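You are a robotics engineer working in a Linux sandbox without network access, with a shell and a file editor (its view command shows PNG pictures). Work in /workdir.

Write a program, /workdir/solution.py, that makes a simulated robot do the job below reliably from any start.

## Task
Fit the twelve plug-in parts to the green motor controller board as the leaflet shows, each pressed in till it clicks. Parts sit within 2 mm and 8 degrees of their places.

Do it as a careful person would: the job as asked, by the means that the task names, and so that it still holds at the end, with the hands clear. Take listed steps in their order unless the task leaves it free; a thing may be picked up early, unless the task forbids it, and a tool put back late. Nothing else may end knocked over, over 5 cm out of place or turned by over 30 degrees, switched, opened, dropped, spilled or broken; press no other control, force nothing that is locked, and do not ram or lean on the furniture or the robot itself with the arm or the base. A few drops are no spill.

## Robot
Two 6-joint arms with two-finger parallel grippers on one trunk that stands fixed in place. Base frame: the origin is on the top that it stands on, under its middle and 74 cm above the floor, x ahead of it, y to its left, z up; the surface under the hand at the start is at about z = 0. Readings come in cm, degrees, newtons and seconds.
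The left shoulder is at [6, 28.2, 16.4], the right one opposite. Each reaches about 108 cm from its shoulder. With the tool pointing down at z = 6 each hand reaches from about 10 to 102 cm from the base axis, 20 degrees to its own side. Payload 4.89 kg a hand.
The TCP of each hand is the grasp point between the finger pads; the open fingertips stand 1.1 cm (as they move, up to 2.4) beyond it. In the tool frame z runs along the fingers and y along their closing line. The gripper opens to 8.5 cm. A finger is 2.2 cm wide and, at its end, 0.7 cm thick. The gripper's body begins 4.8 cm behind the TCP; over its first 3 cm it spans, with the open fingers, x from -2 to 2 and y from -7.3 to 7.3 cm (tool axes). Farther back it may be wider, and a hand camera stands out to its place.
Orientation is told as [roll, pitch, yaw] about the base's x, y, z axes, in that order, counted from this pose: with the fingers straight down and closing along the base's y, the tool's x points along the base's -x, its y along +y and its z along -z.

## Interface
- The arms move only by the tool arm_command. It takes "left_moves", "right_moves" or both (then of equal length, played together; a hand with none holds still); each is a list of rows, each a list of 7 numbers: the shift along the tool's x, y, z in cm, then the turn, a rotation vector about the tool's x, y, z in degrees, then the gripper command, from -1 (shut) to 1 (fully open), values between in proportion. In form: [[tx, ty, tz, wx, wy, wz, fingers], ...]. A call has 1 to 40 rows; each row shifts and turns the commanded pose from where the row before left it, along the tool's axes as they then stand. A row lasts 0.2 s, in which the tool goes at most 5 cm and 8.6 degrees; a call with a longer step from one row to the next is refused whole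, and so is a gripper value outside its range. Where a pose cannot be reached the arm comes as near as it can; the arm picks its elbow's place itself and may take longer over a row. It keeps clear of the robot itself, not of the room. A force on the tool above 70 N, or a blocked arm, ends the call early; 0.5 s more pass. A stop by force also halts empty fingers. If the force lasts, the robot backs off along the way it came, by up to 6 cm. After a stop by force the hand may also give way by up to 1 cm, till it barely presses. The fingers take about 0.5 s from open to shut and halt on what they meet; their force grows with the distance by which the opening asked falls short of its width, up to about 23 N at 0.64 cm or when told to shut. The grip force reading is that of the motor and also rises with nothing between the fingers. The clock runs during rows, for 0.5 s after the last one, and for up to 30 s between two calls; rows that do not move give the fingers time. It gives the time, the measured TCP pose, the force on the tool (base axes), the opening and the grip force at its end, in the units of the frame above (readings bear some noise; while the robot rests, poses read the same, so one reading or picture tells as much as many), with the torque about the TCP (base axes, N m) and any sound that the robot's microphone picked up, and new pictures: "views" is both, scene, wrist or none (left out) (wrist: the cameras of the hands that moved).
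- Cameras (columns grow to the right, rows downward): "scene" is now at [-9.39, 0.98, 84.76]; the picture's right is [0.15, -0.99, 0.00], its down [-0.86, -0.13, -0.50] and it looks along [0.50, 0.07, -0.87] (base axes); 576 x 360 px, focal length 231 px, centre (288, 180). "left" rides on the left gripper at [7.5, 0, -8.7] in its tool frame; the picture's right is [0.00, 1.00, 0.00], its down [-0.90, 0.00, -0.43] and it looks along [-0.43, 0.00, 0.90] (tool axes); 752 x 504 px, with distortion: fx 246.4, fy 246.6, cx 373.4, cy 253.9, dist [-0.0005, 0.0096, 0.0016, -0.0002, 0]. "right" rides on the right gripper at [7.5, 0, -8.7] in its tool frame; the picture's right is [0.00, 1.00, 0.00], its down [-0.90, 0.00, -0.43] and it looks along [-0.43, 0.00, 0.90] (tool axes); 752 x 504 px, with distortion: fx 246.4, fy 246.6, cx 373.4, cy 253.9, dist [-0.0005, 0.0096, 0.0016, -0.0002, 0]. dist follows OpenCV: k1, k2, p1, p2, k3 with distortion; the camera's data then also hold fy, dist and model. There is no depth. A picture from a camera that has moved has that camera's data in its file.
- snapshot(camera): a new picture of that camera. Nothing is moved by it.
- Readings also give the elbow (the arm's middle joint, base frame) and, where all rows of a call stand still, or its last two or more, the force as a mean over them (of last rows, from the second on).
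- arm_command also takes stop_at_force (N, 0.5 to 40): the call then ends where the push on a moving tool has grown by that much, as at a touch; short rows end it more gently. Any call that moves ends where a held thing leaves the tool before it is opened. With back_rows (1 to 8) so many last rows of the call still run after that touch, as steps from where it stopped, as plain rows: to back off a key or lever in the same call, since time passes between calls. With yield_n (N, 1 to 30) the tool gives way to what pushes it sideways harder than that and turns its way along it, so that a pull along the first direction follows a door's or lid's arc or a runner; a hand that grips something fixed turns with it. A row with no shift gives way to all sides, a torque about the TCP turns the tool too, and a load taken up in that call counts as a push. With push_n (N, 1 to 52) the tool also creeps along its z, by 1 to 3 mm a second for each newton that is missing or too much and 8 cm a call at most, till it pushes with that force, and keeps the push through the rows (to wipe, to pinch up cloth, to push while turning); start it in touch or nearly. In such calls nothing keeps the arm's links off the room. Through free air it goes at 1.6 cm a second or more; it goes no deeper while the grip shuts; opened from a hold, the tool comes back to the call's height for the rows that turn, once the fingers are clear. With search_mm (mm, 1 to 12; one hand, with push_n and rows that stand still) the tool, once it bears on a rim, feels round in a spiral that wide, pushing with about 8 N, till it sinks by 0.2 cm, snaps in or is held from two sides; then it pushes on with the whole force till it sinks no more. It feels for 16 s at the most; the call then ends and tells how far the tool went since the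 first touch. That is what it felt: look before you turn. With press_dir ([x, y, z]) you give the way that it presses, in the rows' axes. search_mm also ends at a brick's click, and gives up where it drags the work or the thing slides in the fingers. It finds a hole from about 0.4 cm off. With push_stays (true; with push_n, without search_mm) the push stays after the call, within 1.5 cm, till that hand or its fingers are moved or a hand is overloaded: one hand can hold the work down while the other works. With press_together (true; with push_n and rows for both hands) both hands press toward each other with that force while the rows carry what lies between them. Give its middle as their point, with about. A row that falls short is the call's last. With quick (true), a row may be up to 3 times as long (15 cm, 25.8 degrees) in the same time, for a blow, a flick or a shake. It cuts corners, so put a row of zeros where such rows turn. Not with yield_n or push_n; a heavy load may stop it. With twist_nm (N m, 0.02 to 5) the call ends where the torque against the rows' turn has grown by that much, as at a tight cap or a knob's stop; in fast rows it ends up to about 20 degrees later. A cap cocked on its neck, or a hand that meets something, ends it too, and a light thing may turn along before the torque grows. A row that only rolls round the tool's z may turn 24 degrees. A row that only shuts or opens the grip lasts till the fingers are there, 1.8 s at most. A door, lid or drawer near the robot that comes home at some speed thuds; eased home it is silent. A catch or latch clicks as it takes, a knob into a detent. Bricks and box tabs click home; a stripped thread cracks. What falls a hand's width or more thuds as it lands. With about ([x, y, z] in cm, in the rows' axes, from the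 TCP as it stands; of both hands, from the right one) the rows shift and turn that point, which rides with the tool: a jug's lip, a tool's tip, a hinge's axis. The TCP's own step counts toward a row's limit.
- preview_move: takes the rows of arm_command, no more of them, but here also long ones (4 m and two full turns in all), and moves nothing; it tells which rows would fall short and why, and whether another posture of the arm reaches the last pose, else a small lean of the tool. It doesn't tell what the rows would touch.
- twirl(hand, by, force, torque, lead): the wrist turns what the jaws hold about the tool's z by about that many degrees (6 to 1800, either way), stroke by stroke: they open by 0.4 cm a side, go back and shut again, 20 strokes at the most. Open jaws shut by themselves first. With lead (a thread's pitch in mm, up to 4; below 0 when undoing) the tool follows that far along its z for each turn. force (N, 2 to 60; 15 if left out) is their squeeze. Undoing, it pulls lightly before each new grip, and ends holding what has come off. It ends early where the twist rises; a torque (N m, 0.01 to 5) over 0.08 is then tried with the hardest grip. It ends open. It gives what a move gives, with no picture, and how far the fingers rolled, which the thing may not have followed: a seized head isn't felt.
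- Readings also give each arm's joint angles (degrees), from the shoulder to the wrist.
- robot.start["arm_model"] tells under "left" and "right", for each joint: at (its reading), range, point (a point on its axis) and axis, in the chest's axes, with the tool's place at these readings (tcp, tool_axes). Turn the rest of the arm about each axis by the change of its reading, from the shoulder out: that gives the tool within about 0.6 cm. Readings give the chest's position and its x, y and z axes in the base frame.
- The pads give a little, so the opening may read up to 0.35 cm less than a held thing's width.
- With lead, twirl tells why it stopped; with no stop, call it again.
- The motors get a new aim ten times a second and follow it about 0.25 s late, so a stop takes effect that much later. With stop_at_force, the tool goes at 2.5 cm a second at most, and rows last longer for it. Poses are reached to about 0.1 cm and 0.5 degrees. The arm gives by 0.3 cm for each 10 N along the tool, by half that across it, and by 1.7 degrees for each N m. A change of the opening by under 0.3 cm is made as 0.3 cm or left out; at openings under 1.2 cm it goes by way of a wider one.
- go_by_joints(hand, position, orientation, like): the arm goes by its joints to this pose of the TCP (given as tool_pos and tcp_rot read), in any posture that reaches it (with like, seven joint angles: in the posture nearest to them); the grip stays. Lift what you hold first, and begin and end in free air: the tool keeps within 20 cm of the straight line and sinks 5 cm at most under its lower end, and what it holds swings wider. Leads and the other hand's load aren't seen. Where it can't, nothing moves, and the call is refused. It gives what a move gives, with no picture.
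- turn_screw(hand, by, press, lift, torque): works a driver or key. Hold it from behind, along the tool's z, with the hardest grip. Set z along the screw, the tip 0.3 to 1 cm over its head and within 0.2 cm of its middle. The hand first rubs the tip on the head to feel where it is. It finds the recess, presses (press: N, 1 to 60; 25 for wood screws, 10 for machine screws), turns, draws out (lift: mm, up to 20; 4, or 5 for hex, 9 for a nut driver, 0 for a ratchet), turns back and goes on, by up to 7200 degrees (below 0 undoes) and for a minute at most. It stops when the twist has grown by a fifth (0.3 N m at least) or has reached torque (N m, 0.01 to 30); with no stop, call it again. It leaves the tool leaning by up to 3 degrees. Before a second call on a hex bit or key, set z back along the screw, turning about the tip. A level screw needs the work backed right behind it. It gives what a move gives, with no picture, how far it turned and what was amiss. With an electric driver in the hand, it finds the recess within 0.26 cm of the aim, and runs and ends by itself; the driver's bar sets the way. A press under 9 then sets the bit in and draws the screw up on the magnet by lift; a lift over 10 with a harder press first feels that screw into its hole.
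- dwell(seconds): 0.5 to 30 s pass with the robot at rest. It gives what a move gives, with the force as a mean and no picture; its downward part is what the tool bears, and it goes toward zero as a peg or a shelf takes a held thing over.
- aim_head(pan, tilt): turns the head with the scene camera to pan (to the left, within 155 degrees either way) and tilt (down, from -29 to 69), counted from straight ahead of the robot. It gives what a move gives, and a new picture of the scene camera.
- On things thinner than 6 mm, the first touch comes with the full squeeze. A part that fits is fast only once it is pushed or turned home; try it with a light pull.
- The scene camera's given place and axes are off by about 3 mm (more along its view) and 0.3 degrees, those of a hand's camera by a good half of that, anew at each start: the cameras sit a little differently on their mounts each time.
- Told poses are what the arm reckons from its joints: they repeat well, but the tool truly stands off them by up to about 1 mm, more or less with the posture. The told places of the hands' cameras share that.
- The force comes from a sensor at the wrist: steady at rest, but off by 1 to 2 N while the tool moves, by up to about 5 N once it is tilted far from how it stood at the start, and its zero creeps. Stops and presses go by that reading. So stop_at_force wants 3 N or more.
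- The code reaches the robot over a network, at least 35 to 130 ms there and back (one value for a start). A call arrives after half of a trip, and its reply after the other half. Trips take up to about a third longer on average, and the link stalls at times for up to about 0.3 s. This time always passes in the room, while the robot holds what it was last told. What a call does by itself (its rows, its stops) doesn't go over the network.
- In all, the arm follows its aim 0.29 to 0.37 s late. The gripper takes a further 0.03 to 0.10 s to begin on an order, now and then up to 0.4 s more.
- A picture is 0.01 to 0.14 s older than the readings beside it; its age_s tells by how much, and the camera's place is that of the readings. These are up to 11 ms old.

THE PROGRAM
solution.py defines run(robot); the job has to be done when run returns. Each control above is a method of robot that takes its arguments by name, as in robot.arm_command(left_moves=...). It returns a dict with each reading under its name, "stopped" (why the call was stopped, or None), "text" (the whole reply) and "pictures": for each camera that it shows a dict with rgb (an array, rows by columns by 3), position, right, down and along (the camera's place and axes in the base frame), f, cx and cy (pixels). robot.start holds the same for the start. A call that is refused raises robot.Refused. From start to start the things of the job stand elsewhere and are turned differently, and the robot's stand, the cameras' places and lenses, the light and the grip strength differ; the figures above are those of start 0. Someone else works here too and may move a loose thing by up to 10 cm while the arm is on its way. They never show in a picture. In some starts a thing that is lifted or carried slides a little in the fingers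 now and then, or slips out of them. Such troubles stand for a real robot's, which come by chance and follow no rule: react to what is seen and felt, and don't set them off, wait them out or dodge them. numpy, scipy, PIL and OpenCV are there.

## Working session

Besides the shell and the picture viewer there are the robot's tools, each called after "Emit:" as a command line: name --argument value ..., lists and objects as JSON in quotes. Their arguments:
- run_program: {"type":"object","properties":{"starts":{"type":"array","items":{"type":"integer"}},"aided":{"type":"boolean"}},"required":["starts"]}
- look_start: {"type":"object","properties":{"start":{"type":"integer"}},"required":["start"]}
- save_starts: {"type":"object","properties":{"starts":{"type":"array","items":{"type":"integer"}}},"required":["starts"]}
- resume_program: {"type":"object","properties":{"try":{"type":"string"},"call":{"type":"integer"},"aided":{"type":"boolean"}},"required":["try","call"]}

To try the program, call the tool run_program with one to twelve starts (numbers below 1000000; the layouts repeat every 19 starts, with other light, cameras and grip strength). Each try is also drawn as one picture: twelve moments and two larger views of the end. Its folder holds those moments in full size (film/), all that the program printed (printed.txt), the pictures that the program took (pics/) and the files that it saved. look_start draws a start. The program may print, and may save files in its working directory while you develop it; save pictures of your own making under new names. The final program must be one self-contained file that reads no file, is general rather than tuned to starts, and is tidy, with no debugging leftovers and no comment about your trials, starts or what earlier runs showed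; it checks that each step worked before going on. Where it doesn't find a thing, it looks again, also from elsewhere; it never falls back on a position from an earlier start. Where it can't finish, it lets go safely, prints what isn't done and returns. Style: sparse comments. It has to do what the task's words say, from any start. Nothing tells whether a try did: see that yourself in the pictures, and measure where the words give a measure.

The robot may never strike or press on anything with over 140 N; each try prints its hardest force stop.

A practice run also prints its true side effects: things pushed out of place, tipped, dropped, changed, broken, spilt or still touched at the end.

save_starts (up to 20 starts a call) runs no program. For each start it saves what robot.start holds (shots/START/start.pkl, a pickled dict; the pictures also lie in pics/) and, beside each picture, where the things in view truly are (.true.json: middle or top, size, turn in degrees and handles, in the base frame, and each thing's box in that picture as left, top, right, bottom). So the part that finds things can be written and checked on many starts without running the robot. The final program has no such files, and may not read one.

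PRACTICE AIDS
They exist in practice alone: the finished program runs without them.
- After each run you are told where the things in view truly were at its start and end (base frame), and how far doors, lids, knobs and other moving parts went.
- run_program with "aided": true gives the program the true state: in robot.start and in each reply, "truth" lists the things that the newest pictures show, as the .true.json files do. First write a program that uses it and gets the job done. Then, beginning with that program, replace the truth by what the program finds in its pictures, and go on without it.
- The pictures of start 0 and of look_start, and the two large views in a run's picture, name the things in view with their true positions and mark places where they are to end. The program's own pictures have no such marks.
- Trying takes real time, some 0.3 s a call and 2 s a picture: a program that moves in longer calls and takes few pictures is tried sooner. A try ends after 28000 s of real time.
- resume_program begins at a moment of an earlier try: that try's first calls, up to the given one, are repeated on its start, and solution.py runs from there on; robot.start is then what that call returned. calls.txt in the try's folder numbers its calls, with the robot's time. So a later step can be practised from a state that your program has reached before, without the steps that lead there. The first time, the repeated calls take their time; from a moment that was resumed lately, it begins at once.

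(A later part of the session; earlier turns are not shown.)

Emit:
run_program --starts '[72,73,74,75,76,77,78,79,80]'

```text
start 72: the program ran to its end; ended at 2494 s after 1477 calls; force stops 0; side effects: none; picture: runs/026_start72/film.png
truly, at the start (base frame, cm): green terminal block middle [40.8, -20.3, 0.7], turned 28.0 degrees; orange terminal block middle [35.6, 37.7, 0.7], turned 103.0 degrees; pink fuse middle [47.4, 28.5, 0.7], turned -99.0 degrees; yellow fuse middle [8.9, -8.2, 0.7], turned -141.0 degrees; white relay middle [13.3, 17.2, 1.1], turned 11.0 degrees; white relay middle [11.2, -14.2, 1.1], turned 162.0 degrees; purple motor driver middle [10.6, -0.4, 1.1], turned 106.0 degrees; purple motor driver middle [19.0, 29.2, 1.1], turned 30.0 degrees; blue processor module middle [28.6, -27.8, 0.8], turned 140.0 degrees; red display module middle [13.4, 8.0, 0.9], turned -119.0 degrees; black knob middle [40.2, -13.6, 0.9], turned -143.0 degrees; leaflet middle [58.0, -1.8, 13.3], turned -90.0 degrees; orange grip cover middle [42.8, -62.0, 1.0], turned -93.0 degrees; green main board middle [42.8, -73.0, 0.4], turned -86.0 degrees
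truly, at the end (base frame, cm): green terminal block middle [38.4, 12.8, 3.5], turned -90.0 degrees; orange terminal block middle [38.4, 8.0, 3.5], turned -90.0 degrees; grey terminal block middle [38.4, 4.0, 3.5], turned -90.0 degrees; pink fuse middle [38.4, -0.2, 3.5], turned 90.0 degrees; white relay middle [33.6, 0.4, 4.1], turned -90.0 degrees; white relay middle [33.6, -4.0, 4.1], turned -90.0 degrees; purple motor driver middle [33.6, 14.0, 3.5], turned -90.0 degrees; purple motor driver middle [33.6, 10.0, 3.5], turned -91.0 degrees; blue processor module middle [33.4, 5.4, 3.2], turned -89.0 degrees; red display module middle [28.2, 10.6, 3.3], turned -90.0 degrees; black knob middle [28.0, 1.6, 3.9], turned -155.0 degrees; teal lithium cell middle [23.8, -60.8, 1.3], turned -90.0 degrees; teal lithium cell middle [23.8, -65.2, 1.3], turned -90.0 degrees; orange grip cover middle [42.8, -62.0, 1.0], turned -93.0 degrees; cream cell rest middle [23.8, -63.0, 0.5], turned -90.0 degrees; white key board middle [31.8, -74.5, 1.3], turned -93.0 degrees
Starting over with the grey terminal block, as the right arm halted (stopped in row 10 (right hand): the held thing left the tool).
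Starting over with the grey terminal block, as the grey terminal block did not come away.
Starting over with the grey terminal block, as the grey terminal block did not come away.
Starting over with the orange terminal block, as the left arm halted (stopped in row 12 (left hand): the held thing left the tool).
Starting over with the orange terminal block, as the left arm halted (stopped in row 4 (left hand): the held thing left the tool).
Starting over with the orange terminal block, as the left arm halted (stopped in row 15 (left hand): the held thing left the tool).
Starting over with the yellow fuse, as the left arm halted (stopped in row 7 (left hand): the held thing left the tool).
All twelve parts are fitted.

start 73: the program ran to its end; ended at 1720 s after 1081 calls; force stops 0; side effects: none; picture: runs/026_start73/film.png
truly, at the start (base frame, cm): green terminal block middle [30.8, -22.3, 0.7], turned 13.0 degrees; orange terminal block middle [25.4, 23.9, 0.7], turned -65.0 degrees; yellow fuse middle [37.0, -16.2, 0.7], turned -93.0 degrees; white relay middle [13.8, 23.6, 1.1], turned -5.0 degrees; white relay middle [42.5, -21.1, 1.1], turned 90.0 degrees; purple motor driver middle [48.2, 9.7, 1.1], turned -48.0 degrees; red display module middle [20.8, -0.2, 0.9], turned -166.0 degrees; black knob middle [50.6, -25.1, 0.9], turned -77.0 degrees; leaflet middle [63.3, 9.6, 13.3], turned -92.0 degrees; orange grip cover middle [47.8, -67.0, 1.0], turned -93.0 degrees; teal lithium cell middle [28.8, -65.8, 1.3], turned -90.0 degrees; cream cell rest middle [28.8, -68.0, 0.5], turned -90.0 degrees
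truly, at the end (base frame, cm): green terminal block middle [43.4, 7.8, 3.5], turned -90.0 degrees; orange terminal block middle [43.4, 3.0, 3.5], turned -90.0 degrees; grey terminal block middle [43.4, -1.0, 3.5], turned -90.0 degrees; pink fuse middle [43.4, -5.2, 3.5], turned -90.0 degrees; yellow fuse middle [43.4, -9.0, 3.5], turned 90.0 degrees; white relay middle [38.6, -9.0, 4.1], turned 90.0 degrees; white relay middle [38.6, -4.6, 4.1], turned 90.0 degrees; purple motor driver middle [38.6, 5.0, 3.5], turned -90.0 degrees; purple motor driver middle [38.6, 9.0, 3.5], turned -90.0 degrees; blue processor module middle [38.4, 0.4, 3.2], turned -90.0 degrees; red display module middle [33.2, 5.6, 3.3], turned -90.0 degrees; black knob middle [33.0, -3.4, 3.9], turned -80.0 degrees
truly, parts that move: brown mailer right inner wall turns from 90 (shut) to 0 (open) degrees: -0 at the start, -0 to -0 on the way, -0 at the end
All twelve parts are fitted.

start 74: the program ran to its end; ended at 1933 s after 1210 calls; force stops 0; side effects: none; picture: runs/026_start74/film.png
truly, at the start (base frame, cm): green terminal block middle [22.9, 9.0, 0.7], turned 15.0 degrees; orange terminal block middle [49.4, 33.4, 0.7], turned -46.0 degrees; grey terminal block middle [48.4, 26.1, 0.7], turned -101.0 degrees; pink fuse middle [36.0, 26.8, 0.7], turned -116.0 degrees; yellow fuse middle [44.8, -15.2, 0.7], turned -75.0 degrees; white relay middle [14.6, 10.8, 1.1], turned 131.0 degrees; white relay middle [30.8, -15.7, 1.1], turned 154.0 degrees; purple motor driver middle [22.3, 18.5, 1.1], turned -103.0 degrees; purple motor driver middle [43.2, 27.4, 1.1], turned 74.0 degrees; blue processor module middle [49.1, -22.1, 0.8], turned 172.0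 degrees; red display module middle [19.3, 25.4, 0.9], turned 175.0 degrees; black knob middle [40.2, -8.5, 0.9], turned -64.0 degrees; leaflet middle [64.2, 7.6, 13.3], turned -89.0 degrees; orange grip cover middle [47.8, -57.0, 1.0], turned -93.0 degrees
truly, at the end (base frame, cm): green terminal block middle [43.4, 17.8, 3.5], turned -90.0 degrees; orange terminal block middle [43.4, 13.0, 3.5], turned -90.0 degrees; grey terminal block middle [43.4, 9.0, 3.5], turned -90.0 degrees; pink fuse middle [43.4, 4.8, 3.5], turned 90.0 degrees; yellow fuse middle [43.4, 1.0, 3.5], turned -90.0 degrees; white relay middle [38.6, 1.0, 4.1], turned 90.0 degrees; white relay middle [38.6, 5.4, 4.1], turned -90.0 degrees; purple motor driver middle [38.6, 15.0, 3.5], turned -90.0 degrees; purple motor driver middle [38.6, 19.0, 3.5], turned -90.0 degrees; blue processor module middle [38.4, 10.4, 3.2], turned -90.0 degrees; red display module middle [33.2, 15.6, 3.3], turned -90.0 degrees; black knob middle [33.0, 6.6, 3.9], turned -60.0 degrees; teal lithium cell middle [28.8, -60.2, 1.3], turned -90.0 degrees; teal lithium cell middle [28.8, -55.8, 1.3], turned -90.0 degrees; cream cell rest middle [28.8, -58.0, 0.5], turned -90.0 degrees; white key board middle [36.8, -69.5, 1.3], turned -93.0 degrees
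Starting over with the motor driver, as the left arm halted (stopped in row 9 (left hand): the held thing left the tool).
Starting over with the knob, as the right arm halted (stopped in row 5 (right hand): the held thing left the tool).
All twelve parts are fitted.

start 75: the program ran to its end; ended at 1934 s after 1168 calls; force stops 0; side effects: none; picture: runs/026_start75/film.png
truly, at the start (base frame, cm): green terminal block middle [45.9, -11.6, 0.7], turned -178.0 degrees; orange terminal block middle [50.0, 27.4, 0.7], turned -11.0 degrees; grey terminal block middle [50.1, 12.9, 0.7], turned 110.0 degrees; pink fuse middle [29.5, 27.3, 0.7], turned 158.0 degrees; yellow fuse middle [40.6, -9.6, 0.7], turned 111.0 degrees; white relay middle [19.0, 7.8, 1.1], turned 53.0 degrees; white relay middle [25.1, -8.1, 1.1], turned 130.0 degrees; purple motor driver middle [21.5, 16.7, 1.1], turned 126.0 degrees; purple motor driver middle [25.2, 4.3, 1.1], turned -26.0 degrees; blue processor module middle [24.3, -20.2, 0.8], turned 164.0 degrees; red display module middle [55.8, 35.6, 0.9], turned -7.0 degrees; black knob middle [52.5, -15.5, 0.9], turned -176.0 degrees; leaflet middle [64.6, 10.3, 13.3], turned -90.0 degrees
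truly, at the end (base frame, cm): green terminal block middle [43.4, 17.8, 3.5], turned -90.0 degrees; orange terminal block middle [43.4, 13.0, 3.5], turned -90.0 degrees; grey terminal block middle [43.4, 9.0, 3.5], turned -90.0 degrees; pink fuse middle [43.4, 4.8, 3.5], turned 90.0 degrees; yellow fuse middle [43.4, 1.0, 3.5], turned 90.0 degrees; white relay middle [38.6, 5.4, 4.1], turned 90.0 degrees; white relay middle [38.6, 1.0, 4.1], turned 91.0 degrees; purple motor driver middle [38.6, 19.0, 3.5], turned -90.0 degrees; purple motor driver middle [38.6, 15.0, 3.5], turned -91.0 degrees; blue processor module middle [38.4, 10.4, 3.2], turned -90.0 degrees; red display module middle [33.2, 15.6, 3.3], turned -90.0 degrees; black knob middle [33.0, 6.6, 3.9], turned 178.0 degrees; teal lithium cell middle [28.8, -60.2, 1.3], turned -90.0 degrees; teal lithium cell middle [28.8, -55.8, 1.3], turned -90.0 degrees; cream cell rest middle [28.8, -58.0, 0.5], turned -90.0 degrees; white key board middle [36.8, -69.5, 1.3], turned -93.0 degrees
All twelve parts are fitted.

start 76: the program ran to its end; ended at 1854 s after 1130 calls; force stops 0; side effects: none; picture: runs/026_start76/film.png
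truly, at the start (base frame, cm): green terminal block middle [50.9, 3.6, 0.7], turned 44.0 degrees; orange terminal block middle [44.2, 28.6, 0.7], turned -98.0 degrees; grey terminal block middle [20.4, 18.5, 0.7], turned -28.0 degrees; pink fuse middle [26.3, 30.6, 0.7], turned -111.0 degrees; yellow fuse middle [36.0, -30.4, 0.7], turned 143.0 degrees; white relay middle [48.3, 19.9, 1.1], turned -148.0 degrees; white relay middle [24.3, -6.0, 1.1], turned 97.0 degrees; purple motor driver middle [20.2, -22.4, 1.1], turned 134.0 degrees; purple motor driver middle [23.4, 35.5, 1.1], turned 108.0 degrees; blue processor module middle [47.0, -33.9, 0.8], turned 17.0 degrees; red display module middle [35.8, 24.9, 0.9], turned 78.0 degrees; black knob middle [25.7, -28.1, 0.9], turned 109.0 degrees; leaflet middle [64.5, 3.2, 13.3], turned -91.0 degrees
truly, at the end (base frame, cm): green terminal block middle [43.4, 7.8, 3.5], turned -90.0 degrees; orange terminal block middle [43.4, 3.0, 3.5], turned -90.0 degrees; grey terminal block middle [43.4, -1.0, 3.5], turned -90.0 degrees; pink fuse middle [43.4, -5.2, 3.5], turned -90.0 degrees; yellow fuse middle [43.4, -9.0, 3.5], turned -90.0 degrees; white relay middle [38.6, -4.6, 4.1], turned 89.0 degrees; white relay middle [38.6, -9.0, 4.1], turned -90.0 degrees; purple motor driver middle [38.6, 5.0, 3.5], turned -90.0 degrees; purple motor driver middle [38.6, 9.0, 3.5], turned -90.0 degrees; blue processor module middle [38.4, 0.4, 3.2], turned -90.0 degrees; red display module middle [33.2, 5.6, 3.3], turned -90.0 degrees; black knob middle [33.0, -3.4, 3.9], turned 102.0 degrees; teal lithium cell middle [28.8, -65.8, 1.3], turned -90.0 degrees; teal lithium cell middle [28.8, -70.2, 1.3], turned -90.0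 degrees; cream cell rest middle [28.8, -68.0, 0.5], turned -90.0 degrees; orange grip cover middle [47.8, -67.0, 1.0], turned -93.0 degrees
All twelve parts are fitted.

start 77: the program ran to its end; ended at 1804 s after 1126 calls; force stops 0; side effects: none; picture: runs/026_start77/film.png
truly, at the start (base frame, cm): orange terminal block middle [19.8, 17.2, 0.7], turned 1.0 degrees; grey terminal block middle [24.1, 31.5, 0.7], turned -47.0 degrees; pink fuse middle [34.9, -4.4, 0.7], turned -165.0 degrees; yellow fuse middle [36.2, -44.0, 0.7], turned -56.0 degrees; white relay middle [38.4, 22.8, 1.1], turned 173.0 degrees; white relay middle [5.0, -14.1, 1.1], turned 14.0 degrees; purple motor driver middle [34.6, -32.9, 1.1], turned 150.0 degrees; purple motor driver middle [30.1, 8.4, 1.1], turned -29.0 degrees; blue processor module middle [24.6, -35.8, 0.8], turned -50.0 degrees; red display module middle [8.5, 7.3, 0.9], turned 161.0 degrees; black knob middle [-0.8, -27.2, 0.9], turned -113.0 degrees; leaflet middle [49.8, -16.2, 13.3], turned -91.0 degrees; orange grip cover middle [32.8, -77.0, 1.0], turned -93.0 degrees
truly, at the end (base frame, cm): green terminal block middle [28.4, -2.2, 3.5], turned -90.0 degrees; orange terminal block middle [28.4, -7.0, 3.5], turned -90.0 degrees; grey terminal block middle [28.4, -11.0, 3.5], turned -90.0 degrees; pink fuse middle [28.4, -15.2, 3.5], turned 90.0 degrees; yellow fuse middle [28.4, -19.0, 3.5], turned -90.0 degrees; white relay middle [23.6, -14.6, 4.1], turned 90.0 degrees; white relay middle [23.6, -19.0, 4.1], turned -90.0 degrees; purple motor driver middle [23.6, -1.0, 3.5], turned -90.0 degrees; purple motor driver middle [23.6, -5.0, 3.5], turned -90.0 degrees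; blue processor module middle [23.4, -9.6, 3.2], turned -90.0 degrees; red display module middle [18.2, -4.4, 3.3], turned -90.0 degrees; black knob middle [18.0, -13.4, 3.9], turned -105.0 degrees; teal lithium cell middle [13.8, -75.8, 1.3], turned -90.0 degrees; teal lithium cell middle [13.8, -80.2, 1.3], turned -90.0 degrees; cream cell rest middle [13.8, -78.0, 0.5], turned -90.0 degrees
All twelve parts are fitted.

start 78: the program ran to its end; ended at 1869 s after 1127 calls; force stops 0; side effects: none; picture: runs/026_start78/film.png
truly, at the start (base frame, cm): green terminal block middle [51.1, 14.7, 0.7], turned 58.0 degrees; orange terminal block middle [35.2, 24.8, 0.7], turned 122.0 degrees; grey terminal block middle [21.5, 7.6, 0.7], turned 68.0 degrees; pink fuse middle [44.8, 37.3, 0.7], turned 91.0 degrees; yellow fuse middle [24.2, 12.3, 0.7], turned -108.0 degrees; white relay middle [39.1, 39.5, 1.1], turned -19.0 degrees; white relay middle [50.3, -8.6, 1.1], turned -101.0 degrees; purple motor driver middle [28.4, -18.6, 1.1], turned 84.0 degrees; purple motor driver middle [40.0, 26.5, 1.1], turned -39.0 degrees; blue processor module middle [41.1, -19.5, 0.8], turned -14.0 degrees; red display module middle [55.3, 38.4, 0.9], turned -124.0 degrees; black knob middle [40.3, -26.9, 0.9], turned 175.0 degrees; leaflet middle [64.7, 4.6, 13.3], turned -91.0 degrees
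truly, at the end (base frame, cm): green terminal block middle [43.4, 12.8, 3.5], turned -90.0 degrees; orange terminal block middle [43.4, 8.0, 3.5], turned -89.0 degrees; grey terminal block middle [43.4, 4.0, 3.5], turned -90.0 degrees; pink fuse middle [43.4, -0.2, 3.5], turned 90.0 degrees; yellow fuse middle [43.4, -4.0, 3.5], turned 90.0 degrees; white relay middle [38.6, -4.0, 4.1], turned -90.0 degrees; white relay middle [38.6, 0.4, 4.1], turned 90.0 degrees; purple motor driver middle [38.6, 10.0, 3.5], turned -90.0 degrees; purple motor driver middle [38.6, 14.0, 3.5], turned -90.0 degrees; blue processor module middle [38.4, 5.4, 3.2], turned -90.0 degrees; red display module middle [33.2, 10.6, 3.3], turned -90.0 degrees; black knob middle [33.0, 1.6, 3.9], turned 175.0 degrees; teal lithium cell middle [28.8, -60.8, 1.3], turned -90.0 degrees; teal lithium cell middle [28.8, -65.2, 1.3], turned -90.0 degrees; cream cell rest middle [28.8, -63.0, 0.5], turned -90.0 degrees; orange grip cover middle [47.8, -62.0, 1.0], turned -93.0 degrees
All twelve parts are fitted.

start 79: the program ran to its end; ended at 1995 s after 1241 calls; force stops 0; side effects: none; picture: runs/026_start79/film.png
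truly, at the start (base frame, cm): green terminal block middle [38.4, -15.7, 0.7], turned 20.0 degrees; orange terminal block middle [50.1, 11.3, 0.7], turned 25.0 degrees; grey terminal block middle [37.2, 50.4, 0.7], turned -136.0 degrees; yellow fuse middle [50.4, -7.7, 0.7], turned -89.0 degrees; white relay middle [18.5, 13.6, 1.1], turned -43.0 degrees; white relay middle [27.2, -23.8, 1.1], turned 68.0 degrees; purple motor driver middle [48.5, -12.3, 1.1], turned 58.0 degrees; purple motor driver middle [19.6, 34.3, 1.1], turned -74.0 degrees; blue processor module middle [40.7, -27.9, 0.8], turned -32.0 degrees; red display module middle [18.3, -3.3, 0.9], turned -65.0 degrees; black knob middle [41.6, -8.8, 0.9], turned -149.0 degrees; leaflet middle [63.9, 10.0, 13.3], turned -90.0 degrees; orange grip cover middle [47.8, -57.0, 1.0], turned -93.0 degrees; green main board middle [47.8, -68.0, 0.4], turned -86.0 degrees; white key board middle [36.8, -69.5, 1.3], turned -93.0 degrees
truly, at the end (base frame, cm): green terminal block middle [43.4, 17.8, 3.5], turned -91.0 degrees; orange terminal block middle [43.4, 13.0, 3.5], turned -90.0 degrees; grey terminal block middle [43.4, 9.0, 3.5], turned -90.0 degrees; pink fuse middle [43.4, 4.8, 3.5], turned -90.0 degrees; yellow fuse middle [43.4, 1.0, 3.5], turned 90.0 degrees; white relay middle [38.6, 1.0, 4.1], turned 90.0 degrees; white relay middle [38.6, 5.4, 4.1], turned -90.0 degrees; purple motor driver middle [38.6, 15.0, 3.5], turned -90.0 degrees; purple motor driver middle [38.6, 19.0, 3.5], turned -90.0 degrees; blue processor module middle [38.4, 10.4, 3.2], turned -90.0 degrees; red display module middle [33.2, 15.6, 3.3], turned -90.0 degrees; black knob middle [33.0, 6.6, 3.9], turned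 -138.0 degrees; teal lithium cell middle [28.8, -60.2, 1.3], turned -90.0 degrees; teal lithium cell middle [28.8, -55.8, 1.3], turned -90.0 degrees; cream cell rest middle [28.8, -58.0, 0.5], turned -90.0 degrees; white key board middle [36.8, -69.5, 1.3], turned -93.0 degrees
Starting over with the relay, as the left arm halted (stopped in row 8 (left hand): the held thing left the tool).
All twelve parts are fitted.

start 80: the program ran to its end; ended at 2116 s after 1199 calls; force stops 0; side effects: none; picture: runs/026_start80/film.png
truly, at the start (base frame, cm): green terminal block middle [43.8, -2.6, 0.7], turned -64.0 degrees; orange terminal block middle [26.1, 28.7, 0.7], turned -67.0 degrees; grey terminal block middle [41.5, 26.8, 0.7], turned 115.0 degrees; yellow fuse middle [45.8, -27.5, 0.7], turned 20.0 degrees; white relay middle [20.0, 8.8, 1.1], turned 136.0 degrees; white relay middle [16.1, 1.8, 1.1], turned 98.0 degrees; purple motor driver middle [14.2, -30.5, 1.1], turned 175.0 degrees; purple motor driver middle [19.4, 17.4, 1.1], turned 92.0 degrees; blue processor module middle [18.6, -18.9, 0.8], turned -37.0 degrees; red display module middle [9.6, 21.9, 0.9], turned 3.0 degrees; black knob middle [26.3, -13.8, 0.9], turned 133.0 degrees; leaflet middle [58.5, 6.9, 13.3], turned -94.0 degrees
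truly, at the end (base frame, cm): green terminal block middle [38.4, 12.8, 3.5], turned -89.0 degrees; orange terminal block middle [38.4, 8.0, 3.5], turned -90.0 degrees; grey terminal block middle [38.4, 4.0, 3.5], turned -90.0 degrees; pink fuse middle [38.4, -0.2, 3.5], turned -90.0 degrees; white relay middle [33.6, 0.4, 4.1], turned 90.0 degrees; white relay middle [33.6, -4.0, 4.1], turned 90.0 degrees; purple motor driver middle [33.6, 10.0, 3.5], turned -90.0 degrees; purple motor driver middle [33.6, 14.0, 3.5], turned -90.0 degrees; blue processor module middle [33.4, 5.4, 3.2], turned -91.0 degrees; red display module middle [28.2, 10.6, 3.3], turned -90.0 degrees; black knob middle [28.0, 1.6, 3.9], turned 135.0 degrees; teal lithium cell middle [23.8, -60.8, 1.3], turned -90.0 degrees; teal lithium cell middle [23.8, -65.2, 1.3], turned -90.0 degrees; orange grip cover middle [42.8, -62.0, 1.0], turned -93.0 degrees; cream cell rest middle [23.8, -63.0, 0.5], turned -90.0 degrees; white key board middle [31.8, -74.5, 1.3], turned -93.0 degrees
All twelve parts are fitted.
```

```bash
cd /workdir; python - <<'E'
import glob,cv2,numpy as np
ims=[]
for r in ('026_start72','026_start80'):
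    fs=sorted(glob.glob(f'/workdir/runs/{r}/pics/*.png'),key=lambda f:int(f.split('/')[-1].split('_')[0]))
    fs=[f for f in fs if 'scene' not in f]
    ims.append(np.hstack([cv2.imread(f)[0:380,170:590] for f in fs[-4:]]))
cv2.imwrite('pics/a.png',np.vstack(ims))
E
cmp solution.py runs/026_start80/solution.py && echo same; grep -c "held thing left" runs/025_*/printed.txt runs/026_*/printed.txt | grep -v ":0"
```

```text
same
runs/025_start63/printed.txt:2
runs/025_start66/printed.txt:1
runs/025_start69/printed.txt:1
runs/025_start70/printed.txt:1
runs/025_start71/printed.txt:2
runs/026_start72/printed.txt:5
runs/026_start74/printed.txt:2
runs/026_start79/printed.txt:1
```

View /workdir/pics/a.png

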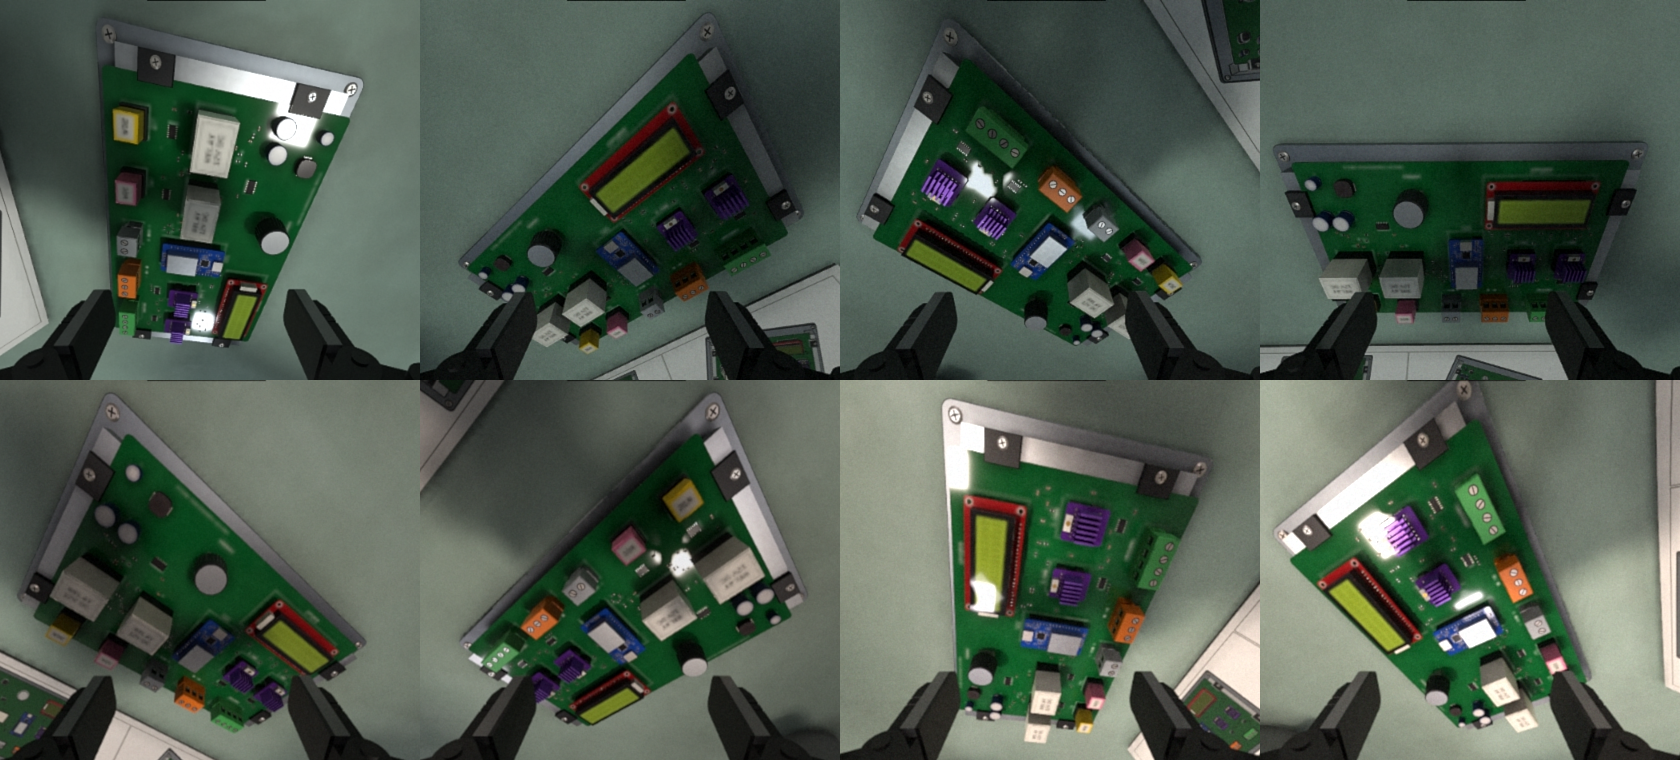

